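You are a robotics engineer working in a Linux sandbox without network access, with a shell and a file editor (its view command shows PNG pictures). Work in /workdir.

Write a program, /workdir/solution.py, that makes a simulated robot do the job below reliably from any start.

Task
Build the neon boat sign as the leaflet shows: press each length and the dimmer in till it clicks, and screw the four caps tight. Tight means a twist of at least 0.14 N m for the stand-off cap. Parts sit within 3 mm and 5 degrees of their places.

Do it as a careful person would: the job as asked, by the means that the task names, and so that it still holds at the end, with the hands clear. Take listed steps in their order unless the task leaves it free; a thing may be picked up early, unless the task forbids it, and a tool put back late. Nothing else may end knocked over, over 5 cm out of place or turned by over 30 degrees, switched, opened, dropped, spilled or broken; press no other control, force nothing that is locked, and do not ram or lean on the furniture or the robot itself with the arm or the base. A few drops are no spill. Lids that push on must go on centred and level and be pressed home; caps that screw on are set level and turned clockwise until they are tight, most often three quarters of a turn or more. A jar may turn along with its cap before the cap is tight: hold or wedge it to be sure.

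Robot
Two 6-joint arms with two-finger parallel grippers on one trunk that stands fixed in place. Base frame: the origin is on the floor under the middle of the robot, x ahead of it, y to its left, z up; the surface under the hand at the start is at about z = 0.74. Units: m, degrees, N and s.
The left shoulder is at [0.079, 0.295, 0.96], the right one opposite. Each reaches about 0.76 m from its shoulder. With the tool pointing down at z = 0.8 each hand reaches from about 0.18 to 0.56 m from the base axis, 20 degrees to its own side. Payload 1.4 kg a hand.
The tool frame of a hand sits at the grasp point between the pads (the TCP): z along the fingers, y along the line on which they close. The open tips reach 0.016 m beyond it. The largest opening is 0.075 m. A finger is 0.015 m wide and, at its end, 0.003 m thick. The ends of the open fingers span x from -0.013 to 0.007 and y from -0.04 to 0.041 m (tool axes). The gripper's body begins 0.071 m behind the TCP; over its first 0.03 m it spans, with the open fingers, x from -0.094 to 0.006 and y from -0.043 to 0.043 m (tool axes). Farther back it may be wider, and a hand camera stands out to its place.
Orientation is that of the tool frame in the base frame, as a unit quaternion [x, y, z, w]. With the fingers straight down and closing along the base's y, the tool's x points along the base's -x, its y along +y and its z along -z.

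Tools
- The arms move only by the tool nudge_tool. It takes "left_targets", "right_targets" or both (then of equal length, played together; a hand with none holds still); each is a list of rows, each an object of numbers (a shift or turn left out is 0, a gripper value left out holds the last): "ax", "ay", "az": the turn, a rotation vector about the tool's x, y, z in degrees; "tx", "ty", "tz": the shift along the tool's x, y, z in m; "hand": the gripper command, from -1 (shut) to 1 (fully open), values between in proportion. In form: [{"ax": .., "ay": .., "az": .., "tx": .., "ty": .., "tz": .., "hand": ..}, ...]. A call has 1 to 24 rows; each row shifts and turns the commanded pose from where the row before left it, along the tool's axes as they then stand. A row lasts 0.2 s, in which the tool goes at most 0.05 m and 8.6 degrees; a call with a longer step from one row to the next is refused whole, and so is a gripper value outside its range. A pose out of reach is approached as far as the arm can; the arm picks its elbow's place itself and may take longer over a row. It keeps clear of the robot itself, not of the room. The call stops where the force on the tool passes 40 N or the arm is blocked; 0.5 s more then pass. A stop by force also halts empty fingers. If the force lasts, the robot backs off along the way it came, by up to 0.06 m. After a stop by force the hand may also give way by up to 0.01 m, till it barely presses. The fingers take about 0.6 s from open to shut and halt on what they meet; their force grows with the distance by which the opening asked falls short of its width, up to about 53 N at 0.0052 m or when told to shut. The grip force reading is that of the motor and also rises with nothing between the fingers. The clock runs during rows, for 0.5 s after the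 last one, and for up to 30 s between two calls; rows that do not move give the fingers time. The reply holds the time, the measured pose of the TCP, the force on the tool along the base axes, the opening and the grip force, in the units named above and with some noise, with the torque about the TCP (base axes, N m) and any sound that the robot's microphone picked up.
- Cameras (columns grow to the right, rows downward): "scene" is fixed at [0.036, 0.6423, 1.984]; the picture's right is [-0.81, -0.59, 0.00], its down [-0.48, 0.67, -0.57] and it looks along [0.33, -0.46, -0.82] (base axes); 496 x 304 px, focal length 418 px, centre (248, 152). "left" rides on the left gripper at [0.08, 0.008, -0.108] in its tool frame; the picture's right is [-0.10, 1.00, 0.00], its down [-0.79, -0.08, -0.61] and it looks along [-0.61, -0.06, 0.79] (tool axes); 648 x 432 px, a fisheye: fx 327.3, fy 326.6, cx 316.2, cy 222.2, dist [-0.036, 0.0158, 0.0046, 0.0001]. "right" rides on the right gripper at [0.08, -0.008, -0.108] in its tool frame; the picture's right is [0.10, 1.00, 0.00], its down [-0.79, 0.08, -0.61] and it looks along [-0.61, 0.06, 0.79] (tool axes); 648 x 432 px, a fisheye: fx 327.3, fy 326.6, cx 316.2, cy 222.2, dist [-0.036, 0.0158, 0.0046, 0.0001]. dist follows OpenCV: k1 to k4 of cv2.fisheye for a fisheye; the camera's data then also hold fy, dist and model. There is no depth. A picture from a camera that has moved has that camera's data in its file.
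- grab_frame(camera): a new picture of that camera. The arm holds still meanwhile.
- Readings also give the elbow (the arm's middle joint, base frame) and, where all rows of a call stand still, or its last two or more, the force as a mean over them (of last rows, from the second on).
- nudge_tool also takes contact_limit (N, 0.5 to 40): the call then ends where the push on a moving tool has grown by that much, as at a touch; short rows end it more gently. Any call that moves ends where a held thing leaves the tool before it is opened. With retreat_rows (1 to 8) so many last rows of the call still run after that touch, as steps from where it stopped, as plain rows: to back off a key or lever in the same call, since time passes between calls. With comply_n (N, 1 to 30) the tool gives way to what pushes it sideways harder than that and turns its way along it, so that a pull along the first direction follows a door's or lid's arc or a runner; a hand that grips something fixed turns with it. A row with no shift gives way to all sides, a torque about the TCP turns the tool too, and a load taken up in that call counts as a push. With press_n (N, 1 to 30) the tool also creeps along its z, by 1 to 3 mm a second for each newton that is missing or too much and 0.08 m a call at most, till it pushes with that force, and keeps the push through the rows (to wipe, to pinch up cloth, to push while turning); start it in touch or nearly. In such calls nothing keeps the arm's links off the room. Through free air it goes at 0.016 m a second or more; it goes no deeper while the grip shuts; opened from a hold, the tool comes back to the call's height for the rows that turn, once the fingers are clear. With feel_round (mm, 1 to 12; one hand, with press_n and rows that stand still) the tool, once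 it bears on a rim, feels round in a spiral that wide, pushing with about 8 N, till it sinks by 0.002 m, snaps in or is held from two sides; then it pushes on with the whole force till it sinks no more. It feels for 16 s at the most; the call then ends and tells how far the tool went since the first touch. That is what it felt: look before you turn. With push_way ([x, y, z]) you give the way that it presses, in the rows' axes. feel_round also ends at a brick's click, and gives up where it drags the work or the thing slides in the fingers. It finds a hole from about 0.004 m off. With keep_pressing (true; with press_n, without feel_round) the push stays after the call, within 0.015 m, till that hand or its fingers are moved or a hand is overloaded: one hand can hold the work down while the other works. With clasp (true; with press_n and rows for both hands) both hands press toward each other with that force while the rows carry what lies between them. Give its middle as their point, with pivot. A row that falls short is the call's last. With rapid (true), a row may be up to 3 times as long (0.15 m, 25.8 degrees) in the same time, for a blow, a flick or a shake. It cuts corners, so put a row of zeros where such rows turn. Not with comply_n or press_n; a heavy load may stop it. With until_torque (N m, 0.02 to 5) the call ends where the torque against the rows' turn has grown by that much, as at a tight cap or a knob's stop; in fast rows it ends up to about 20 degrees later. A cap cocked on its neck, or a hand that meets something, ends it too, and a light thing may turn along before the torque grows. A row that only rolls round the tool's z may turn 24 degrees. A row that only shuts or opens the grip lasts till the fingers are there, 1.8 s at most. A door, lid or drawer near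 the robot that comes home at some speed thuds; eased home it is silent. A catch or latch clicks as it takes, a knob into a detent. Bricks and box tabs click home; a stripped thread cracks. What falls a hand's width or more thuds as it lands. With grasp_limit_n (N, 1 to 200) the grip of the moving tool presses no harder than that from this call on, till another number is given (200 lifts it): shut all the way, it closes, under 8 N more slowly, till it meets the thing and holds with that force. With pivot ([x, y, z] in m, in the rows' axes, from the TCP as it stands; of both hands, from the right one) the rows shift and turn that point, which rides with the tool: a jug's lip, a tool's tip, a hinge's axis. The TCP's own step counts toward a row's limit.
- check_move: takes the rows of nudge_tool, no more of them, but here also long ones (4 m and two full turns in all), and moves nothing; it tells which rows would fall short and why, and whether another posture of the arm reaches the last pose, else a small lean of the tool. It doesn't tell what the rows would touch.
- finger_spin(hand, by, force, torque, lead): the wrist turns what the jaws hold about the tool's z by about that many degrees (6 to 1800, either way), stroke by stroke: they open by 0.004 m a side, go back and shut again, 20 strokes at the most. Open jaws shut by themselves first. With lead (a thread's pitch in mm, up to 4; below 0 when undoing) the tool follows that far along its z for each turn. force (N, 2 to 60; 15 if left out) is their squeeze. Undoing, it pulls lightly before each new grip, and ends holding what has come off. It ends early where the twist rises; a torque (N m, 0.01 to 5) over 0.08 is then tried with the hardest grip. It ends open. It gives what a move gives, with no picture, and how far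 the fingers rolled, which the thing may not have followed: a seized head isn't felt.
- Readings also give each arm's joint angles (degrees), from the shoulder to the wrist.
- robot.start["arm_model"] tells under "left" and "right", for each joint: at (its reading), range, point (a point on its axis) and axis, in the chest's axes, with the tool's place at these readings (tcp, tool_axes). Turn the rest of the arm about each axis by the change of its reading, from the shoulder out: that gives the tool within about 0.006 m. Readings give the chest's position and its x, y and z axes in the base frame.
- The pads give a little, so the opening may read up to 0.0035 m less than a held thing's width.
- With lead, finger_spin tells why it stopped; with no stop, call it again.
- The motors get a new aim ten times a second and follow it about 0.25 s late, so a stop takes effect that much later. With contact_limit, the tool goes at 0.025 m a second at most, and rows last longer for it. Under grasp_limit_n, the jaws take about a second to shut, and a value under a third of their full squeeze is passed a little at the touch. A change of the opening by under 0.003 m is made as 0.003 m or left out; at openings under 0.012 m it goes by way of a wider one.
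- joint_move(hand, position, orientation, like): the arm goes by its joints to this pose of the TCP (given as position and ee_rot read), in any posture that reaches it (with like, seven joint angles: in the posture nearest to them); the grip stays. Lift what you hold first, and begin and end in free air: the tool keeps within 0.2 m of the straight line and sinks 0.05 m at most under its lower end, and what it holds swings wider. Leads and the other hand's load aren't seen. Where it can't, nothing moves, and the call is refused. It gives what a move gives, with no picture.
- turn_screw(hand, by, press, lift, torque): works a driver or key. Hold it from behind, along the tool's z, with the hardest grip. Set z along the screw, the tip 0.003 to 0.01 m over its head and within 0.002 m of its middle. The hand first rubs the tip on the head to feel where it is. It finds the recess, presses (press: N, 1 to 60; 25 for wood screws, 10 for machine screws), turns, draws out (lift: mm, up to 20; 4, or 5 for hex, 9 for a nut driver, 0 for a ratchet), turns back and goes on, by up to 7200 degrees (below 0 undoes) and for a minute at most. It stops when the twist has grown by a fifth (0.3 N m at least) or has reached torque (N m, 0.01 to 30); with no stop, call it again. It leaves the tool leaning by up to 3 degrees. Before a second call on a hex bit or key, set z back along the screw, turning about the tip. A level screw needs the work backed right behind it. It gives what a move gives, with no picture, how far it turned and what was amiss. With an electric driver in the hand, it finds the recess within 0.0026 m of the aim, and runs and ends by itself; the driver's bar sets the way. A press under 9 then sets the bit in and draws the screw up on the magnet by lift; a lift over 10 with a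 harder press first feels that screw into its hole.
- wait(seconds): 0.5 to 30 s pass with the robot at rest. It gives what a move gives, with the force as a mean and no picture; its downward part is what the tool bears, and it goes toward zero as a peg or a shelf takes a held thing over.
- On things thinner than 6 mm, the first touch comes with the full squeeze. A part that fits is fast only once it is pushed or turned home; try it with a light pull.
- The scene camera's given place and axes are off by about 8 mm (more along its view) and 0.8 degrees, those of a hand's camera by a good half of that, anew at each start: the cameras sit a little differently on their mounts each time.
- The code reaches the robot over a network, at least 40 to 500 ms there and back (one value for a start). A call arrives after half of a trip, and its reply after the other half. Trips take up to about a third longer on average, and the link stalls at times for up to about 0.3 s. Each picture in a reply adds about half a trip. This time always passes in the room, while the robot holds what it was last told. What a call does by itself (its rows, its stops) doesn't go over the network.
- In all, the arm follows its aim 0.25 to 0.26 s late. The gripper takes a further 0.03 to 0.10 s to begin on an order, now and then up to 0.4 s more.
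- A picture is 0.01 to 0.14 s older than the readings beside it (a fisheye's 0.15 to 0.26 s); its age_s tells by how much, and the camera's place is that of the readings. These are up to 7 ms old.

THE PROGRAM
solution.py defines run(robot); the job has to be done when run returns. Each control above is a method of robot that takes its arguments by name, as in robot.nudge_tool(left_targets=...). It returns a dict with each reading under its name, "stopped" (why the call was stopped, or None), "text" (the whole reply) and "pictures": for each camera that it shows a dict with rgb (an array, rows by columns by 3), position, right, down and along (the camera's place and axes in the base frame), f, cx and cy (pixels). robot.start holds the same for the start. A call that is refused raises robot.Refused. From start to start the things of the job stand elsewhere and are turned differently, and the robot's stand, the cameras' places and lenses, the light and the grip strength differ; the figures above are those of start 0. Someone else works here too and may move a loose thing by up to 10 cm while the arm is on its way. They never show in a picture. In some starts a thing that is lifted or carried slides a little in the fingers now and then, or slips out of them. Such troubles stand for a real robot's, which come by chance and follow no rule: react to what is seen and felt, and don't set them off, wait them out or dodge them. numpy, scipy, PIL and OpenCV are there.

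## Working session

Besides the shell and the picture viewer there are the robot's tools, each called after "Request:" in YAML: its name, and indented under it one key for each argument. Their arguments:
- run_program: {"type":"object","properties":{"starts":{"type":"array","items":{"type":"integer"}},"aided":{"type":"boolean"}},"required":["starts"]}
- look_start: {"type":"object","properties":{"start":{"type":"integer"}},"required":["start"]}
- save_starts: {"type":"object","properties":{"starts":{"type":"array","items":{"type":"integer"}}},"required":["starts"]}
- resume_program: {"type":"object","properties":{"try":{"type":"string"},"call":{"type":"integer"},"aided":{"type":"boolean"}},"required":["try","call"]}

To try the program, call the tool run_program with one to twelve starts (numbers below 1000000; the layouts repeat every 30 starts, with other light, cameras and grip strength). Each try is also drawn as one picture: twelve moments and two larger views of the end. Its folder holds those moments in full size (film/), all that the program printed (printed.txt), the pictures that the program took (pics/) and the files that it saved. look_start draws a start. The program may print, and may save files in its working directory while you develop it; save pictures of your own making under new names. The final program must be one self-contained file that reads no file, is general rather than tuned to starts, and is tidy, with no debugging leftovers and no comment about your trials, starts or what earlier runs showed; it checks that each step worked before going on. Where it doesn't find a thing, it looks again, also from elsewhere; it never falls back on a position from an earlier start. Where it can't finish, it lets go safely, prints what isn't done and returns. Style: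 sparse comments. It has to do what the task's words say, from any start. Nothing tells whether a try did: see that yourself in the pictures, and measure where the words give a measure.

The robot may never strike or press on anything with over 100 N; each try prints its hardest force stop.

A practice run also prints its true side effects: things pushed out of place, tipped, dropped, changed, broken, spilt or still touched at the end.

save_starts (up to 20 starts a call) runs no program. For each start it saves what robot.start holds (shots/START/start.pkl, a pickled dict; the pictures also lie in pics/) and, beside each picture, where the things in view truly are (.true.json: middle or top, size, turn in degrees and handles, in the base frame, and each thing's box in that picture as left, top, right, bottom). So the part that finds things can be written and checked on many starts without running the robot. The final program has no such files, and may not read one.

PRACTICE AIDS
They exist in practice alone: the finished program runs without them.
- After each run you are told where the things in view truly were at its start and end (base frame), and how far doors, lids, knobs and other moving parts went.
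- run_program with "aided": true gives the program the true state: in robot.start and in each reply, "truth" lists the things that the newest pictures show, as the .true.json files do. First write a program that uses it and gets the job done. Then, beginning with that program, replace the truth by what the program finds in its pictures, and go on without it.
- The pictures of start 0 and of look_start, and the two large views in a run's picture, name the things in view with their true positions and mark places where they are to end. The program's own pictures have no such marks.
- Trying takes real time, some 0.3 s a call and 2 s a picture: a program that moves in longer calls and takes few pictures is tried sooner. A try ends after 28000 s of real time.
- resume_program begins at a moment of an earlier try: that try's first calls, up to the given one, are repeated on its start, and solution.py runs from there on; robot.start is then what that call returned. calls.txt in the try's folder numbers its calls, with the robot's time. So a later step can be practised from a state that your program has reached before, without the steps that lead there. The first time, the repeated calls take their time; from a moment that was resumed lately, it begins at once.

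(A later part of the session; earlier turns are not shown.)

```bash
cd /workdir; cat src/10_geom.py src/20_shapes.py
```

```text
"""Builds the neon boat sign with two arms, working from the hand cameras."""
import contextlib
import functools
import itertools

import cv2
import numpy as np
from scipy.spatial.transform import Rotation

TABLE_Z = 0.74
BOARD_Z = 0.7665
UP = np.array([0.0, 0.0, 1.0])
DOWN = np.diag([-1.0, 1.0, -1.0])
SIDE = {'left': 1, 'right': -1}


class Trouble(Exception):
    """A step did not work out; it may be tried again."""


# ---------------------------------------------------------------- geometry

def pose(rot=None, pos=(0.0, 0.0, 0.0)):
    rot, pos = np.eye(3) if rot is None else np.asarray(rot), np.asarray(pos, float)
    out = np.zeros(np.broadcast_shapes(rot.shape[:-2], pos.shape[:-1]) + (4, 4))
    out[..., :3, :3], out[..., :3, 3], out[..., 3, 3] = rot, pos, 1
    return out


def turn(axis, degrees):
    a = np.radians(degrees)
    i, j = (axis + 1) % 3, (axis + 2) % 3
    out = np.zeros(np.shape(a) + (3, 3))
    out[..., axis, axis] = 1
    out[..., i, i] = out[..., j, j] = np.cos(a)
    out[..., j, i], out[..., i, j] = np.sin(a), -np.sin(a)
    return out


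def inv(m):
    rot = np.swapaxes(m[..., :3, :3], -1, -2)
    return pose(rot, -(rot @ m[..., :3, 3:])[..., 0])


def apply(m, points):
    points = np.asarray(points, float)
    if m.ndim == 2:
        return points @ m[:3, :3].T + m[:3, 3]
    return points @ np.swapaxes(m[..., :3, :3], -1, -2) + m[..., None, :3, 3]


def twist(x):
    return pose(Rotation.from_rotvec(x[3:]).as_matrix(), x[:3])


def untwist(m):
    return np.concatenate([m[..., :3, 3], Rotation.from_matrix(m[..., :3, :3]).as_rotvec()], -1)


def shifted(m, offset):
    out = np.array(m)
    out[..., :3, 3] += offset
    return out


def flat_pose(x, y, z, yaw):
    return pose(turn(2, yaw), np.stack(np.broadcast_arrays(x, y, z), -1))


def yaw_of(m):
    return np.degrees(np.arctan2(m[..., 1, 0], m[..., 0, 0]))


def unit(v):
    return v / np.maximum(np.linalg.norm(v, axis=-1, keepdims=True), 1e-12)


def norm(v):
    return np.linalg.norm(v, axis=-1)


def angle_between(a, b):
    return np.degrees(np.arccos(np.clip(np.sum(unit(a) * unit(b), -1), -1, 1)))


def blend(a, b, count):
    """Poses on the straight way from a to b, without a."""
    t = np.arange(1, count + 1)[:, None] / count
    spin = untwist(inv(a) @ b)[3:]
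    return pose(a[:3, :3] @ Rotation.from_rotvec(spin * t).as_matrix(), a[:3, 3] + t * (b[:3, 3] - a[:3, 3]))


def grid(*axes):
    return np.stack(np.meshgrid(*axes, indexing='ij'), -1).reshape(-1, len(axes))


# ---------------------------------------------------------------- kinematics

JOINT_AXES = (2, 1, 1, 1, 2, 0)
LINKS = ((0.02, 0, 0), (0, 0, 0.264), (0.245, 0, 0.06), (0.0741, 0, 0), (0, 0, 0))
FLANGE = pose([[0, 0, 1], [0, 1, 0], [-1, 0, 0]], (0.1663, 0, -0.044))
LINK_MASSES = ((1, 1.47, (0, 0, 0.13)), (2, 0.98, (0.12, 0, 0.055)), (3, 0.47, (0.055, 0, 0.03)),
               (4, 0.4, (0, 0, 0)), (5, 0.75, (0.07, 0, -0.01)))
HAND_BALLS = np.array([(0.063, 0, -0.115, 0.039), (-0.03, 0, -0.057, 0.08)])  # centre and radius
BASE_CORNER = (0.158, 0.425, 0.845)


def arm_root(hand):
    return np.array([0.06, 0.3 * SIDE[hand], 0.96])


def link_frames(hand, q):
    frames = [pose(turn(2, q[..., 0]), arm_root(hand))]
    for j in range(1, 6):
        frames.append(frames[-1] @ pose(turn(JOINT_AXES[j], q[..., j]), LINKS[j - 1]))
    return frames


def forward(hand, q):
    return link_frames(hand, q)[-1] @ FLANGE


def inverse(hand, m):
    """Joint angles for tool poses; NaN where the arm is too short."""
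    rot = m[..., :3, :3]
    wrist = m[..., :3, 3] - 0.1663 * rot[..., 2] - 0.044 * rot[..., 0] - arm_root(hand)
    q1 = np.degrees(np.arctan2(wrist[..., 1], wrist[..., 0]))
    local = turn(2, -q1) @ rot
    q5 = np.degrees(np.arcsin(np.clip(local[..., 1, 2], -1, 1)))
    pitch = np.arctan2(-local[..., 2, 2], local[..., 0, 2])
    rest = turn(2, -q5) @ turn(1, -np.degrees(pitch)) @ local
    q6 = np.degrees(np.arctan2(rest[..., 2, 1], rest[..., 1, 1]))
    out = np.hypot(wrist[..., 0], wrist[..., 1]) - 0.02 - 0.0741 * np.cos(pitch)
    high = wrist[..., 2] + 0.0741 * np.sin(pitch)
    a, b, d = 0.264, np.hypot(0.245, 0.06), np.hypot(out, high)
    with np.errstate(invalid='ignore'):
        q2 = np.degrees(np.arctan2(out, high) - np.arccos((a * a + d * d - b * b) / (2 * a * d)))
        q3 = np.degrees(np.pi / 2 - np.arccos((a * a + b * b - d * d) / (2 * a * b)) + np.arctan2(0.06, 0.245))
    return np.stack([q1, q2, q3, np.degrees(pitch) - q2 - q3, q5, q6], -1)


def jacobian(hand, q, point=None):
    """Rows: shift of the point (m) and turn (rad) for one radian of each joint."""
    frames = link_frames(hand, q)
    point = (frames[-1] @ FLANGE)[..., :3, 3] if point is None else point
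    axes = [f[..., :3, a] for f, a in zip(frames, JOINT_AXES)]
    return np.stack([np.concatenate([np.cross(a, point - f[..., :3, 3]), a], -1) for a, f in zip(axes, frames)], -1)


def off_body(hand, q):
    """The room between the hand and the robot's base or the arm's post, as the robot itself reckons it."""
    balls = apply(forward(hand, q), HAND_BALLS[:, :3])
    base, post = norm((abs(balls) - BASE_CORNER).clip(0)), norm(balls[..., :2] - arm_root(hand)[:2]) - 0.053
    return (np.minimum(base, post) - HAND_BALLS[:, 3]).min(-1)


def weight_torque(hand, q):
    frames = link_frames(hand, q)
    torque, mass, moment = np.zeros(np.shape(q)), 0.0, 0.0
    for j, m, centre in LINK_MASSES[::-1]:
        mass += m
        moment = moment + m * (frames[j][..., :3, :3] @ np.array(centre, float) + frames[j][..., :3, 3])
        lever, axis = moment - mass * frames[j][..., :3, 3], frames[j][..., :3, JOINT_AXES[j]]
        torque[..., j] = 9.81 * (lever[..., 0] * axis[..., 1] - lever[..., 1] * axis[..., 0])
    return torque


def read_joints(hand, reply):
    """Joint readings, sharpened by the finer reading of the tool's position."""
    j, side = reply[hand + '_joint angles'], SIDE[hand]
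    q = np.array([-side * j[0], j[1], j[3] - 90, j[4], side * (j[5] - 90), -side * j[6]])
    jac = np.radians(jacobian(hand, q)[:3])
    miss = np.array(reply[hand + '_position']) - forward(hand, q)[:3, 3]
    return q + jac.T @ np.linalg.solve(jac @ jac.T + np.eye(3) * 0.002 ** 2, miss)

# ---------------------------------------------------------------- the kit (mm; board: x right, y up)

MM = 0.001
BOARD_HALF = np.array([0.18, 0.135])
CLIP_HEIGHT, SEAT_HEIGHT = 0.0105, 0.002
STUDS = grid((160, -160), (-115, 115))
D_SECTION = np.array([(-6, 4.5), (-6, 0), (-2, 0), (2, 0), (6, 0), (6, 4.5)]
                     + [(6 * np.cos(a), 9 + 6 * np.sin(a)) for a in np.linspace(0, np.pi, 9)]) * MM


def resample(line, step):
    run = np.concatenate([[0], np.cumsum(norm(np.diff(line, axis=0)))])
    at = np.linspace(0, run[-1], max(int(round(run[-1] / step)), 1) + 1)
    return np.stack([np.interp(at, run, column) for column in line.T], 1)


def filleted(corners, radius):
    corners = np.array(corners, float)
    out = [corners[0]]
    for a, b, c in zip(corners, corners[1:], corners[2:]):
        u, v = unit(a - b), unit(c - b)
        half = np.arccos(u @ v) / 2
        centre = b + unit(u + v) * radius / np.sin(half)
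        spokes = [b + w * radius / np.tan(half) - centre for w in (u, v)]
        out += list(centre + radius * unit(np.linspace(*spokes, 16)))
    return np.array(out + [corners[-1]])


def tangents(line):
    return unit(np.gradient(line, axis=0))


def sweep(line, section):
    across = np.cross(UP, tangents(line))
    return line[:, None] + across[:, None] * section[:, :1] + UP * section[:, 1:]


class Shape:
    """A solid made of rings, resting on z = 0, with the line along which it can be gripped."""

    def __init__(self, name, colour, rings, line, width, turns=(0,)):
        self.name, self.colour, self.rings, self.line, self.width, self.turns = name, colour, rings, line, width, turns
        self.points = rings.reshape(-1, 3)
        self.height, self.radius = self.points[:, 2].max(), norm(self.points[:, :2]).max()
        self.upright, self.on_side, self.core = self, None, rings[2:-2].mean(1)
        along, around = np.diff(rings, axis=0), np.roll(rings, -1, 1) - rings
        faces = unit(np.cross(around[:-1] + around[1:], along + np.roll(along, -1, 1)))
        edges = [(rings[:-1] + along / 2, along, faces, np.roll(faces, 1, 1))]
        for end, sign in ((0, -1), (-1, 1)):
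            lid = np.broadcast_to(sign * unit(along[end].mean(0)), faces[end].shape)
            edges.append((rings[end] + around[end] / 2, around[end], faces[end], lid))
        self.edges = [np.concatenate([e[i].reshape(-1, 3) for e in edges]) for i in range(4)]
        self.end = np.repeat([0, 1, 2], [e[0].size // 3 for e in edges])

    def outline(self, eye):
        """Points of the silhouette seen from the eye, the outward directions there, and the end that each is on."""
        at, along, first, second = self.edges
        rim = np.sum((eye - at) * first, 1) * np.sum((eye - at) * second, 1) < 0
        at, out = at[rim], unit(np.cross(along[rim], eye - at[rim]))
        out *= np.sign(np.sum(out * (first + second)[rim], 1, keepdims=True))
        core = self.core - eye
        free = np.all(norm(core) ** 2 - (unit(at + 0.0015 * out - eye) @ core.T) ** 2 > 0.006 ** 2, 1)
        return at[free], out[free], self.end[rim][free]

    def squashed(self, grasp, scale):
        """The shape as it looks when it gives between the pads."""
        rings = apply(grasp, apply(inv(grasp), self.rings) * (1, scale, 1))
        return Shape(self.name, self.colour, rings, self.line, self.width)


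def make_length(name, colour, path, turns=(0,)):
    line = resample(np.c_[path, np.zeros(len(path))] * MM, 0.004)
    shape = Shape(name, colour, sweep(line, D_SECTION), line, 0.012, turns)
    if len(path) == 2:
        foot_to_the_left = pose(turn(0, 90), (0, 0.0075, 0.006))
        shape.on_side = Shape(name, colour, apply(foot_to_the_left, shape.rings), line, 0.015)
        shape.on_side.upright = shape
    return shape


def make_straight(name, colour, length):
    return make_length(name, colour, [(-length / 2, 0), (length / 2, 0)], (0, 180))


def make_dimmer():
    line = np.linspace((-0.025, 0, 0), (0.025, 0, 0), 13)
    section = resample(np.array([(-13, 0), (13, 0), (13, 15), (-13, 15), (-13, 0)]) * MM, 0.0041)[:-1]
    return Shape('dimmer', 'grey', sweep(line, section), line, 0.026, (0, 180))


def make_cap():
    rim = turn(2, np.arange(0, 360, 7.5)) @ (0.012, 0, 0)
    return Shape('cap', 'steel', rim + np.linspace(0, 0.012, 3)[:, None, None] * UP, np.zeros((1, 3)), 0.024, range(0, 360, 15))


def make_stud():
    rim = turn(2, np.arange(0, 360, 30)) @ (MM, 0, 0)
    rings = np.array([radius * rim + z * MM * UP for radius, z in ((3.2, -2), (3.2, 2), (3.2, 5.8), (2, 7))])
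    return Shape('stud', 'steel', rings, np.zeros((1, 3)), 0.0064)


STUD = make_stud()


class Place:
    """Where a part belongs on the board, and the clips that take it."""

    def __init__(self, shape, x, y, clips=(), yaw=0):
        self.shape, self.seat = shape, flat_pose(x * MM, y * MM, SEAT_HEIGHT, yaw)
        self.clips, self.state, self.part = np.reshape(clips, (-1, 2)) * MM, 'empty', None
        self.turned, self.tries = 0, 0


def make_places():
    """The leaflet's steps, in their order."""
    u, a = np.linspace(-58, 58, 117), np.linspace(0, np.pi, 90)
    wave = make_length('wave', 'blue', np.c_[u, 4.9 * np.sin(u * np.pi / 29)], (0, 180))
    hull = make_length('hull', 'red', filleted([(-82, 15), (-56, -15), (56, -15), (82, 15)], 18))
    jib = make_length('jib', 'green', filleted([(28, 44), (-34, -44), (28, -44)], 9))
    mainsail = make_length('mainsail', 'pink', filleted([(-32, 49), (38, -49), (-32, -49)], 9))
    sun = make_length('sun', 'orange', np.c_[40 * np.cos(a), 40 * np.sin(a) - 20])
    gull = make_length('gull', 'white', filleted([(-24, 7.5), (0, -8), (24, 7.5)], 9))
    cap = make_cap()
    return [Place(wave, -70, -108, [(-29, 0), (29, 0)]), Place(wave, 70, -108, [(-29, 0), (29, 0)]),
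            Place(hull, -60, -59, [(-42, -15), (42, -15)]),
            Place(make_straight('deck line', 'white', 104), -60, -41, [(-34.5, 0), (34.5, 0)]),
            Place(make_straight('mast', 'white', 140), -60, 48, [(-49, 0), (30.5, 0)], 90),
            Place(make_straight('pennant', 'red', 36), -25, 113, [(0, 0)]),
            Place(jib, -114, 32, [(17.5, 28.5), (6, -44)]),
            Place(mainsail, -2, 37, [(-19.5, 31.5), (-7.5, -49)]),
            Place(make_straight('horizon', 'purple', 112), 108, -22, [(-28, 0), (28, 0)]),
            Place(sun, 108, 16, [(-30, 6.7), (30, 6.7)]),
            Place(make_straight('long gleam', 'yellow', 72), 108, -50, [(-24.5, 0), (24.5, 0)]),
            Place(make_straight('short gleam', 'yellow', 40), 108, -78, [(0, 0)]),
            Place(gull, 52, 100.5, [(-14.6, 1), (14.6, 1)]), Place(gull, 112, 74.4, [(-14.6, 1), (14.6, 1)]),
            Place(make_dimmer(), -150, 58, [(0, 0)], 90)] + [Place(cap, x, y, [(0, 0)]) for x, y in STUDS]


# ---------------------------------------------------------------- the hand (tool frame)

MOUNT = {'left': pose(Rotation.from_matrix([[-0.0972, -0.7871, -0.6091], [0.9953, -0.0768, -0.0596],
                                            [0.0002, -0.6121, 0.7908]]).as_matrix(), (0.0798, 0.0079, -0.1073)),
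         'right': pose(Rotation.from_matrix([[0.0978, -0.787, -0.6091], [0.9952, 0.0773, 0.06],
                                             [-0.0002, -0.6121, 0.7908]]).as_matrix(), (0.0799, -0.0079, -0.1073))}
FINGER_CORNERS = np.array([
    [(5.94, 0, 16), (6.41, 2.37, 16), (6.41, 7.23, -11.49), (6.51, 23.21, -50), (-4.49, -0.82, 16), (-46.71, 1.56, -31.18)],
    [(5.25, 0, 16), (6.62, 2.87, 16), (6.34, 7.87, -11.12), (6.62, 23.69, -50), (-4.43, -0.13, 16), (-46.81, 2.18, -31.08)]]) * MM
FINGER_RINGS = np.array([[(6.4, 0, z), (6.4, thick, z), (back, thick, z), (back, 0, z)] for z, thick, back in
                         ((16, 2.7, -4.5), (-11.3, 7.6, -29), (-31, 15.6, -47), (-50, 23.5, -52), (-71, 24, -52))]) * MM
WIDE_OPEN = 0.075


def finger(points, side, opening):
    return (points + np.array([0, opening / 2, 0])) * np.array([1, side, 1])
```

```bash
cd /workdir; sed -i "s#^sub('\([0-9a-z_]*\)',#sub('/workdir/src/\1.py',#" tmp/ed2.py; python3 tmp/ed2.py && cat src/30_vision.py
```

```text
# ---------------------------------------------------------------- pictures

TABLE_RGB = np.array([76.0, 130.0, 102.0])
COLOURS = {  # hue from, to; saturation from, to; least brightness
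    'table': (136, 168, 0.27, 0.54, 35), 'red': (-14, 15, 0.48, 1, 65), 'orange': (16, 41, 0.55, 1, 115),
    'yellow': (43, 72, 0.42, 1, 100), 'green': (105, 141, 0.54, 1, 65), 'blue': (196, 225, 0.58, 1, 85),
    'purple': (255, 298, 0.35, 1, 75), 'pink': (310, 348, 0.22, 0.75, 100), 'white': (0, 360, 0, 0.22, 135),
    'grey': (0, 360, 0, 0.2, 72), 'floor': (195, 235, 0.25, 0.7, 45)}


def sample(image, at):
    at = np.asarray(at, np.float32)
    if not at.size:
        return np.zeros(at.shape[:2] + image.shape[2:], np.float32)
    return cv2.remap(image, at[..., 0], at[..., 1], cv2.INTER_LINEAR)


def disc(radius):
    return cv2.getStructuringElement(cv2.MORPH_ELLIPSE, (2 * radius + 1,) * 2)


def table_gain(rgb, otherwise):
    """Channel gains that give the green table top its usual colour."""
    pixels = rgb[:340:3, ::3].reshape(-1, 3).astype(float)
    r, g, b = pixels.T
    green = (g > 1.35 * r) & (g < 2.2 * r) & (g > 1.1 * b) & (g < 1.55 * b) & (g > 60)
    return TABLE_RGB / np.median(pixels[green], 0) if green.sum() > 600 else otherwise


class Picture:
    def __init__(self, shot, gain, mount, opening):
        self.focal, self.centre = np.array([shot['f'], shot['fy']]), np.array([shot['cx'], shot['cy']])
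        self.dist, self.opening, self.masks = shot['dist'], opening, {}
        self.rgb = cv2.GaussianBlur(shot['rgb'].astype(np.float32), (0, 0), 0.7) * gain.astype(np.float32)
        self.hsv = cv2.cvtColor(self.rgb, cv2.COLOR_RGB2HSV)
        self.camera = self.tool = None
        self.set_mount(mount)

    def set_mount(self, mount):
        self.mount = mount
        clear = np.zeros(self.rgb.shape[:2], np.uint8)
        cv2.circle(clear, tuple(int(c) for c in self.centre), int(1.07 * self.focal[0]), 1, -1)
        slides = grid((0.008, -0.05), np.linspace(-0.062, 0.062, 5), (-0.052, -0.09))
        solids = [slides] + [finger(FINGER_RINGS[i:i + 2].reshape(-1, 3), side, self.opening)
                             for side in (1, -1) for i in range(3)]
        for solid in solids:
            cv2.fillConvexPoly(clear, cv2.convexHull(self.project(apply(inv(mount), solid)).astype(np.int32)), 0)
        self.clear = cv2.erode(clear, disc(4), borderValue=0).astype(np.float32)

    def place(self, tool):
        self.tool, self.camera = tool, tool @ self.mount

    def project(self, points):
        off = np.maximum(norm(points[..., :2]), 1e-9)
        angle = np.minimum(np.arctan2(off, points[..., 2]), 1.5)
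        bent = angle * np.polyval([*self.dist[::-1], 1], angle ** 2)
        return points[..., :2] * (bent / off)[..., None] * self.focal + self.centre

    def mask(self, colour, shade=0.0):
        """One where the picture has this colour, and the given value where it has it in shade."""
        hue, saturation, value = np.moveaxis(self.hsv, -1, 0)
        if colour == 'steel':  # it takes on the light and the colours around it
            return np.float32(((0.35 - saturation) / 0.15).clip(0, 1) * np.minimum((value - 35) / 70, (235 - value) / 45).clip(0, 1))
        if (colour, shade) not in self.masks:
            low, high, pale, strong, dim = COLOURS[colour]
            tinted = ((hue - low) % 360 <= high - low) & (saturation >= pale) & (saturation <= strong)
            self.masks[colour, shade] = np.float32(tinted * np.maximum(value >= dim, shade * (value >= 0.56 * dim)))
        return self.masks[colour, shade]

    def pixels(self, frame, points):
        return self.project(apply(inv(self.camera) @ frame, points))


def plane_points(half, step, z=0.0):
    x, y = (np.arange(-h, h + step / 2, step) for h in half)
    return np.stack(np.broadcast_arrays(x, y[:, None], z), -1)


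# ---------------------------------------------------------------- fitting models to edges

def profiles(picture, to_camera, points, across, reach):
    """Pixel rows across the given points, in half-pixel steps, and a pixel's size at each."""
    at, across = apply(to_camera, points), across @ to_camera[:3, :3].T
    size = norm(at) / picture.focal[0]
    steps = np.arange(-2 * reach, 2 * reach + 1) / 2
    return picture.project(at[:, None] + (across * size[:, None])[:, None] * steps[:, None]), size, steps


def summit(strength, choice, steps):
    rows, best = np.arange(len(choice)), choice.argmax(1).clip(2, len(steps) - 3)
    a, b, c = (strength[rows, best + d] for d in (-2, 0, 2))
    return steps[best] + np.clip(0.5 * (a - c) / np.minimum(a - 2 * b + c, -1e-6), -0.75, 0.75), choice[rows, best]


def measure_edges(picture, to_camera, points, across, reach, inside, clear):
    """Finds, across each point, where a mask ends. Gives offsets (px), pixel sizes, found and visible."""
    at, size, steps = profiles(picture, to_camera, points, across, reach + 3)
    rgb, member, free = sample(picture.rgb, at), sample(inside, at), sample(clear, at)
    strength, steps = norm(rgb[:, 6:-2] - rgb[:, 2:-6]), steps[4:-4]
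    gate = (member[:, :-8] - member[:, 8:]).clip(0) * free[:, :-8] * free[:, 8:]
    offset, score = summit(strength, np.minimum(strength, 30 + strength / 4) * gate * (1 - 0.3 * (steps / reach) ** 2), steps)
    return offset, size, score > 10, free[:, len(steps) // 2:len(steps) // 2 + 9].min(1) > 0.5


def measure_lines(picture, to_camera, points, across, reach, widths, clear):
    """The same for thin light lines of the given apparent widths."""
    at, size, steps = profiles(picture, to_camera, points, across, reach + 14)
    grey, free = sample(picture.rgb, at).min(-1), sample(clear, at)
    half = np.clip(np.rint(widths / size), 2, 11).astype(int)[:, None]
    rows, columns = np.arange(len(points))[:, None], np.arange(24, len(steps) - 24)
    left, right = grey[rows, columns - 2 * half], grey[rows, columns + 2 * half]
    strength = sum(grey[rows, columns + k * (half // 2)] for k in (-1, 0, 1)) / 3 - (left + right) / 2
    gate = (abs(left - right) < 0.5 * strength) * free[rows, columns - 2 * half] * free[rows, columns + 2 * half]
    offset, score = summit(strength, np.minimum(strength, 20 + strength / 4) * gate, steps[columns])
    visible = (free[:, len(steps) // 2] > 0.5) & (widths / size > 1.2)
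    return offset, size, (score > 11) & visible, visible


class Fit:
    """Refines a pose on measured edges. The guess is trusted as far as the spreads (m, degrees) about the pivot say.
    Glare may move all edges outward alike, by about the swell (px)."""

    def __init__(self, measure, guess, spreads, reaches, pivot=(0, 0, 0), start=None, swell=0.001):
        prior = np.diag(1 / np.r_[spreads[:3], np.radians(spreads[3:]), swell] ** 2)
        about = pose(None, pivot)
        self.pose = guess if start is None else start
        for reach in reaches:
            points, across, offset, size, found, visible, trust = (np.concatenate(c) for c in zip(*measure(self.pose, reach)))
            jac = (np.c_[across, np.cross(points - pivot, across), size] / size[:, None])[found]
            away, step = np.r_[untwist(inv(guess @ about) @ self.pose @ about), 0], np.zeros(7)
            for scale in (reach, reach / 2, reach / 4, reach / 4):
                weight = trust[found] / (1 + ((offset[found] - jac @ step) / scale) ** 2) ** 2
                information = jac.T @ (jac * weight[:, None])
                step = np.linalg.solve(information + prior, jac.T @ (weight * offset[found]) - prior @ away)
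            self.pose = self.pose @ about @ twist(step[:6]) @ inv(about)
        miss = np.full(len(offset), 9.0)
        miss[found] = abs(offset[found] - jac @ step)
        self.count, self.visible = int((miss < 1.2).sum()), int((visible | found).sum())
        self.share = self.count / max(self.visible, 1)
        self.misfit = np.mean(np.minimum(miss[visible | found], 2) ** 2) if self.visible else 4.0
        self.information, self.covariance = information[:6, :6], np.linalg.inv(information + prior)[:6, :6]
        self.swell=step[6] #dbg
        self.surprise = (away + step) @ prior @ (away + step)


def outline_in(picture, frame, shape):
    eye = apply(inv(frame), picture.camera[:3, 3])
    if shape.name == 'cap' and not is_raised(frame):  # its side mirrors the table, so only its top stands out
        rim = shape.rings[-1]
        return rim, unit(np.cross(np.cross(UP, rim), eye - rim)), np.zeros(len(rim))
    return shape.outline(eye)


def shape_edges(picture, frame, shape, reach, clear=None):
    to_camera = inv(picture.camera) @ frame
    points, across, _ = outline_in(picture, frame, shape)
    clear = picture.clear if clear is None else clear
    shade = 0.45 if is_raised(frame) else 0.7
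    found = measure_edges(picture, to_camera, points, across, reach, picture.mask(shape.colour, shade), clear)
    return points, across, *found, np.ones(len(points))


def fit_shape(pictures, shape, guess, spreads, reaches, pivot=(0, 0, 0), start=None):
    return Fit(lambda frame, reach: [shape_edges(p, frame, shape, reach) for p in pictures],
               guess, spreads, reaches, pivot, start, 0.5)


def fit_mount(hand, pictures):
    """Finds the camera's true place on the hand from the outline of the fingers."""
    def outline(picture):
        points, across = [], []
        for corners, side in zip(FINGER_CORNERS, (SIDE[hand], -SIDE[hand])):
            c = finger(corners, side, picture.opening)
            for a, b, count, ends in ((0, 1, 2, 0.3), (1, 2, 7, 0.1), (2, 3, 10, 0.12), (5, 4, 14, 0.08)):
                at = c[a] + np.linspace(ends, 1 - ends, count)[:, None] * (c[b] - c[a])
                points.append(at)
                across.append(side * unit(np.cross(c[b] - c[a], at - eye)))
        return np.concatenate(points), np.concatenate(across)

    def backdrop(picture):
        return picture.mask('table') + picture.mask('floor') * (picture.hsv[..., 2] > 80)

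    def measure(to_camera, reach):
        for p, (points, across) in zip(pictures, outlines):
            found = measure_edges(p, to_camera, points, across, reach, 1 - backdrop(p), np.ones_like(p.clear))
            yield points, across, *found, np.ones(len(points))

    eye, nominal = MOUNT[hand][:3, 3], inv(MOUNT[hand])
    outlines = [outline(p) for p in pictures]
    sideways = np.arange(-10.5, 11, 1.5)
    shifts, score = grid(sideways, sideways, np.arange(-24, 25, 3)) @ nominal[:3, :3] * MM, 0
    for p, (points, across) in zip(pictures, outlines):
        outer, inner = (sample(backdrop(p), p.project(apply(nominal, points + side * across + shifts[:, None])))
                        for side in (MM, -MM))
        score = score + (outer - inner).sum(1)
    fit = Fit(measure, nominal, (0.006,) * 3 + (0.35,) * 3, (6, 4, 3, 3), eye,
              nominal @ pose(None, shifts[score.argmax()]))
    log('mount',hand,fit.count,fit.share,np.sqrt(np.diag(fit.covariance))*S6,untwist(fit.pose@MOUNT[hand])*S6) #dbg
    return inv(fit.pose) if fit.count > 80 else None


# ---------------------------------------------------------------- seeing the board

def printed_lines(places):
    lines = [apply(p.seat, p.shape.line[1:-1]) * (1, 1, 0) for p in places if p.state == 'empty' and p.shape.width < 0.013]
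    lines = [resample(line, 0.005) for line in lines] or [np.zeros((2, 3))]
    return np.concatenate(lines), np.concatenate([tangents(line) for line in lines])


def board_rim():
    t = np.linspace(-0.95, 0.95, 30)
    sides = [(np.c_[t, t * 0 + s], (0, s, 0)) for s in (1, -1)] + [(np.c_[t * 0 + s, t], (s, 0, 0)) for s in (1, -1)]
    points = np.concatenate([at * (BOARD_HALF - 0.0005) for at, _ in sides])
    return np.c_[points, np.zeros(len(points))], np.repeat([out for _, out in sides], len(t), 0).astype(float)


def covered(picture, solids):
    """The picture's clear pixels, less those behind the given (pose, shape) pairs."""
    clear = picture.clear.astype(np.uint8)
    for frame, shape in solids:
        rings = picture.pixels(frame, shape.rings).astype(np.int32)
        for pair in zip(rings, rings[1:]):
            cv2.fillConvexPoly(clear, cv2.convexHull(np.concatenate(pair)), 0)
    return cv2.erode(clear, disc(2)).astype(np.float32)


def fit_board(picture, places, guess, spreads, reaches, held=(), start=None):
    lines, along = printed_lines(places)
    rim, outward = board_rim()
    solids = [(p.seat, p.shape) for p in places if p.state == 'seated' and p.shape.width < 0.013]
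    solids += [(p.seat, STUD) for p in places if p.state == 'empty' and p.shape.name == 'cap']
    cores = np.concatenate([apply(seat, shape.core) for seat, shape in solids] + [np.zeros((0, 3))])
    clear = covered(picture, held)
    bare = covered(picture, [*held, *[(guess @ p.seat, p.shape) for p in places if p.state != 'empty']])

    def measure(frame, reach):
        to_camera = inv(picture.camera) @ frame
        eye = inv(to_camera)[:3, 3]
        across = unit(np.cross(along, lines - eye))
        widths = 0.003 * abs(np.sum(across * np.cross(UP, along), 1))
        yield lines, across, *measure_lines(picture, to_camera, lines, across, reach, widths, bare), np.full(len(lines), 2.0)
        far = np.sum((eye - rim) * outward, 1) < 0
        across = unit(np.cross(np.cross(UP, outward), eye - rim))[far]
        offset, size, found, visible = measure_edges(picture, to_camera, rim[far], across, reach, 1 - picture.mask('table'), bare)
        yield rim[far], across, offset, size, found, visible & (eye[2] > 0.3 * norm(eye - rim[far])), np.full(far.sum(), 0.4)
        for seat, shape in solids:
            points, across, offset, size, found, visible, trust = shape_edges(picture, frame @ seat, shape, reach, clear)
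            points, across = apply(seat, points), across @ seat[:3, :3].T
            free, mirrored = in_view(eye, points + 0.0015 * across, cores), across[:, 2] < -0.5
            yield points, across, offset, size, found & free, visible & free & ~mirrored, trust * (1.0 if shape is STUD else 0.4)

    return Fit(measure, guess, spreads, reaches, apply(inv(guess), picture.tool[:3, 3]), start)


def best_match(image, anchors, patterns, weights):
    """Lays each pattern of weighted points (in cells) at each anchor; gives the best score and anchor of each."""
    flat = np.array([1, image.shape[1]])
    anchors, patterns = np.rint(anchors).astype(int), np.rint(patterns).astype(int)
    scores = np.array([image.take((anchors @ flat)[:, None] + p, mode='clip') @ np.float32(weights) for p in patterns @ flat])
    return scores.max(1), anchors[scores.argmax(1)]


def spun(points, yaws):
    return apply(pose(turn(2, np.asarray(yaws, float))), points)[..., :2]


def align_board(picture, places, guess):
    """Slides, turns and scales the pattern of lines and parts till it lies on the picture."""
    step, half = 0.002, np.array([0.28, 0.24])
    at = picture.pixels(guess, plane_points(half, step))
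    light = cv2.morphologyEx(sample(picture.hsv[..., 2], at), cv2.MORPH_TOPHAT, disc(5))
    image = cv2.GaussianBlur(np.minimum(light, 30) * sample(picture.clear, at), (0, 0), 1.3)
    points = np.concatenate([apply(p.seat, p.shape.line[::2]) for p in places])
    scales, yaws = grid(np.arange(0.88, 1.13, 0.04), np.arange(-6, 7, 2)).T
    scores, cells = best_match(image, half / step + grid(*[np.arange(-24, 25, 2)] * 2),
                               spun(points, yaws) * scales[:, None, None] / step, np.ones(len(points)))
    best, eye = scores.argmax(), apply(inv(guess), picture.camera[:3, 3])
    return guess @ pose(turn(2, yaws[best]), eye + (np.r_[cells[best] * step - half, 0] - eye) / scales[best])


def find_board_near(picture, places, guesses):
    fits = [fit_board(picture, places, align_board(picture, places, g), (0.03,) * 3 + (5,) * 3, (10, 8, 6, 4, 3, 3))
            for g in guesses]
    best = max(fits, key=lambda f: f.count)
    return best if best.count > 90 and best.share > 0.6 else None


def search_board(picture, places):
    """Looks for the board anywhere on the table; gives its fit or None."""
    step, half, middle = 0.012, np.array([0.48, 0.66]), flat_pose(0.45, 0, BOARD_Z, 0)
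    at = picture.pixels(middle, plane_points(half, step))
    dark = ((picture.hsv[..., 2] < 85) & (picture.mask('table') + picture.mask('floor') == 0)).astype(np.float32)
    image = sample(cv2.blur((dark - picture.mask('table')) * picture.clear, (7, 7)), at)
    points, yaws = plane_points((0.21, 0.165), 0.03).reshape(-1, 3), np.arange(0, 180, 5)
    outside = (abs(points[:, :2]) - BOARD_HALF).max(1)
    scores, cells = best_match(image, grid(np.arange(20, 61), np.arange(20, 91)), spun(points, yaws) / step,
                               -np.sign(outside.round(3)))
    crosswise = abs((yaws - yaws[scores.argmax()]) % 180 - 90) < 45
    for best in (scores.argmax(), np.where(crosswise, scores, -np.inf).argmax()):
        fit = find_board_near(picture, places, [middle @ flat_pose(*cells[best] * step - half, 0, yaws[best] + about)
                                                for about in (0, 180)])
        if fit:
            return fit
    return None


# ---------------------------------------------------------------- seeing the parts

TABLE = flat_pose(0.5, 0, TABLE_Z, 0)
TABLE_HALF, CELL = (0.42, 0.84), 0.003
STRAY_Z = BOARD_Z + 0.007
WIDE = (16, 10, 6, 4, 3)


class Thing:
    """A loose part: from how far away it was seen, and the places that it has been found not to fit."""

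    def __init__(self, shape, frame, distance=0.6, misfits=()):
        self.shape, self.pose, self.distance = shape, settled(frame), distance
        self.foot_known, self.misfits = False, list(misfits)


def is_raised(frame):
    return frame[2, 3] > TABLE_Z + 0.012


def settled(frame):
    return frame if is_raised(frame) else flat_pose(*frame[:2, 3], TABLE_Z, yaw_of(frame))


@functools.cache
def pattern(shape):
    """Points on a part (weight 1) and around it (negative), from the middle of its line, for a number of yaws."""
    points = plane_points((shape.radius + 0.012,) * 2, 0.002).reshape(-1, 3)
    away = norm(points[:, None] - shape.line).min(1) - shape.width / 2
    if shape.width > 0.025:
        away = np.maximum(away, abs(points[:, 0]) - shape.line[-1, 0])
    inside, around = points[away < -0.001][::5], points[abs(away - 0.009) < 0.002][::5]
    anchor = shape.line[len(shape.line) // 2]
    yaws = np.arange(0, 1 if len(shape.line) == 1 else 360 // len(shape.turns), 7.5)
    return (yaws, spun(anchor[None], yaws)[:, 0], spun(np.r_[inside, around] - anchor, yaws) / CELL,
            np.r_[np.ones(len(inside)), np.full(len(around), -0.5)])


def fit_resting(picture, shape, guess, reaches=(8, 5, 3, 3)):
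    """Fits a loose part in each way that it may rest: on its foot, or, if straight, on either side."""
    shape, height = shape.upright, 0.001 + 0.007 * norm(guess[:3, 3] - picture.camera[:3, 3])
    spreads = (0.02, 0.02, 0.006, 8, 8, 20) if is_raised(guess) else (0.02, 0.02, height, 0.3, 0.3, 20)
    ways = [(shape, guess)]
    if shape.on_side:
        ways += [(shape.on_side, guess @ pose(turn(2, half))) for half in (0, 180)]
    return [(s, fit_shape([picture], s, g, spreads, reaches)) for s, g in ways]


def likeliest(ways):
    return min(ways, key=lambda way: way[1].misfit)


def shows_crease(picture, shape, frame):
    """Whether a length on its side has the sharp edge of its foot where this pose puts it."""
    to_camera, edge = inv(picture.camera) @ frame, shape.line[1:-1] + (0, 0.0075, 0.012)
    across = unit(np.cross(inv(to_camera)[:3, 3] - edge, (1, 0, 0)))
    light = np.median(sample(picture.rgb.sum(-1), profiles(picture, to_camera, edge, across, 3)[0]), 0)
    log('  crease %.2f'%np.log(light[:-6] / light[6:]).max()) #dbg
    return (light[:-6] / light[6:]).max() > 1.25


def top_view(picture, height):
    """Where the cells of the table top lie in the picture, and which of them it shows well."""
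    points = apply(shifted(TABLE, height * UP), plane_points(TABLE_HALF, CELL))
    at = picture.pixels(np.eye(4), points)
    rays = picture.camera[:3, 3] - points
    distance = norm(rays)
    return at, sample(picture.clear, at) * (distance < 0.6) * (rays[..., 2] > 0.4 * distance)


def tint(shape):
    return 'grey' if shape.colour in ('white', 'steel') else shape.colour


def find_parts(picture, shapes, skip, level=TABLE_Z):
    """The parts that the picture shows whole at this level, outside the cells to be skipped."""
    at, clear = top_view(picture, level - TABLE_Z + 0.008)
    things = []
    for colour in sorted({tint(s) for s in shapes}):
        kinds = [s for s in shapes if tint(s) == colour]
        member = sample(picture.mask(colour), at) * clear * ~skip
        table = sample(picture.mask('table') if level == TABLE_Z else 1 - picture.mask(colour), at) * clear
        image = np.float32(member - table)
        blobs = cv2.morphologyEx(np.uint8(member > 0.5), cv2.MORPH_OPEN, np.ones((2, 2), np.uint8))
        count, labels, boxes, _ = cv2.connectedComponentsWithStats(blobs)
        for label in range(1, count):
            x, y, w, h, area = boxes[label]
            if area > 1500 or table[max(y - 3, 0):y + h + 3, max(x - 3, 0):x + w + 3].sum() < 2 * (w + h):
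                continue
            blob = cv2.dilate(np.uint8(labels[y:y + h, x:x + w] == label), disc(1))
            cells = np.argwhere(blob)[:, ::-1] + (x, y)
            for _ in range(3):
                thing = (image[cells[:, 1], cells[:, 0]] > 0.5).sum() > 20 and match_blob(picture, kinds, image, cells, level)
                if not thing:
                    break
                things.append(thing)
                line = apply(inv(TABLE) @ thing.pose, thing.shape.line)[:, :2]
                cells = cells[norm(cells[:, None] * CELL - TABLE_HALF - line).min(1) > thing.shape.width / 2 + 0.012]
    return things


def match_blob(picture, kinds, image, cells, level):
    """Explains a blob, or a piece of it, by the kind of part that fits best."""
    matches = []
    for shape in kinds:
        yaws, anchors, points, weights = pattern(shape)
        scores, at = best_match(image, cells[::1 + len(cells) // 150], points, weights)
        best = scores.argmax()
        if scores[best] > 0.55 * abs(weights).sum():
            x, y = TABLE[:2, 3] + at[best] * CELL - TABLE_HALF - anchors[best]
            matches.append((scores[best], shape, flat_pose(x, y, level, yaws[best])))
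    for _, shape, guess in sorted(matches, key=lambda m: -m[0])[:2]:
        shape, fit = likeliest(fit_resting(picture, shape, guess))
        if abs(fit.pose[2, 3] - level) < (0.016 if is_raised(guess) else 0.009) and is_whole(picture, shape, fit.pose):
            return Thing(shape, fit.pose, norm(fit.pose[:3, 3] - picture.camera[:3, 3]))
    return None


def is_whole(picture, shape, frame):
    """Whether the part's outline shows all round; on the open table, at both its ends too."""
    _, _, offset, _, found, _, _ = shape_edges(picture, frame, shape, 3)
    good, end = found & (abs(offset) < 1.5), outline_in(picture, frame, shape)[2]
    if is_raised(frame):
        return good.mean() > 0.6
    return good.mean() > (0.87 if shape.name == 'cap' else 0.7) and all(good[end == e].sum() >= 0.55 * (end == e).sum() for e in (1, 2))


def coverage(picture, shape, frame):
    """Along a part at this pose: how many points the picture shows, and how many of them in the part's colour."""
    points = shape.rings[-1] * (0.6, 0.6, 1) if shape.name == 'cap' else shape.line + 0.013 * UP
    at = picture.pixels(frame, points[None])
    clear = sample(picture.clear, at) > 0.9
    return np.array([clear.sum(), (sample(picture.mask(tint(shape)), at)[clear] > 0.5).sum()])
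```

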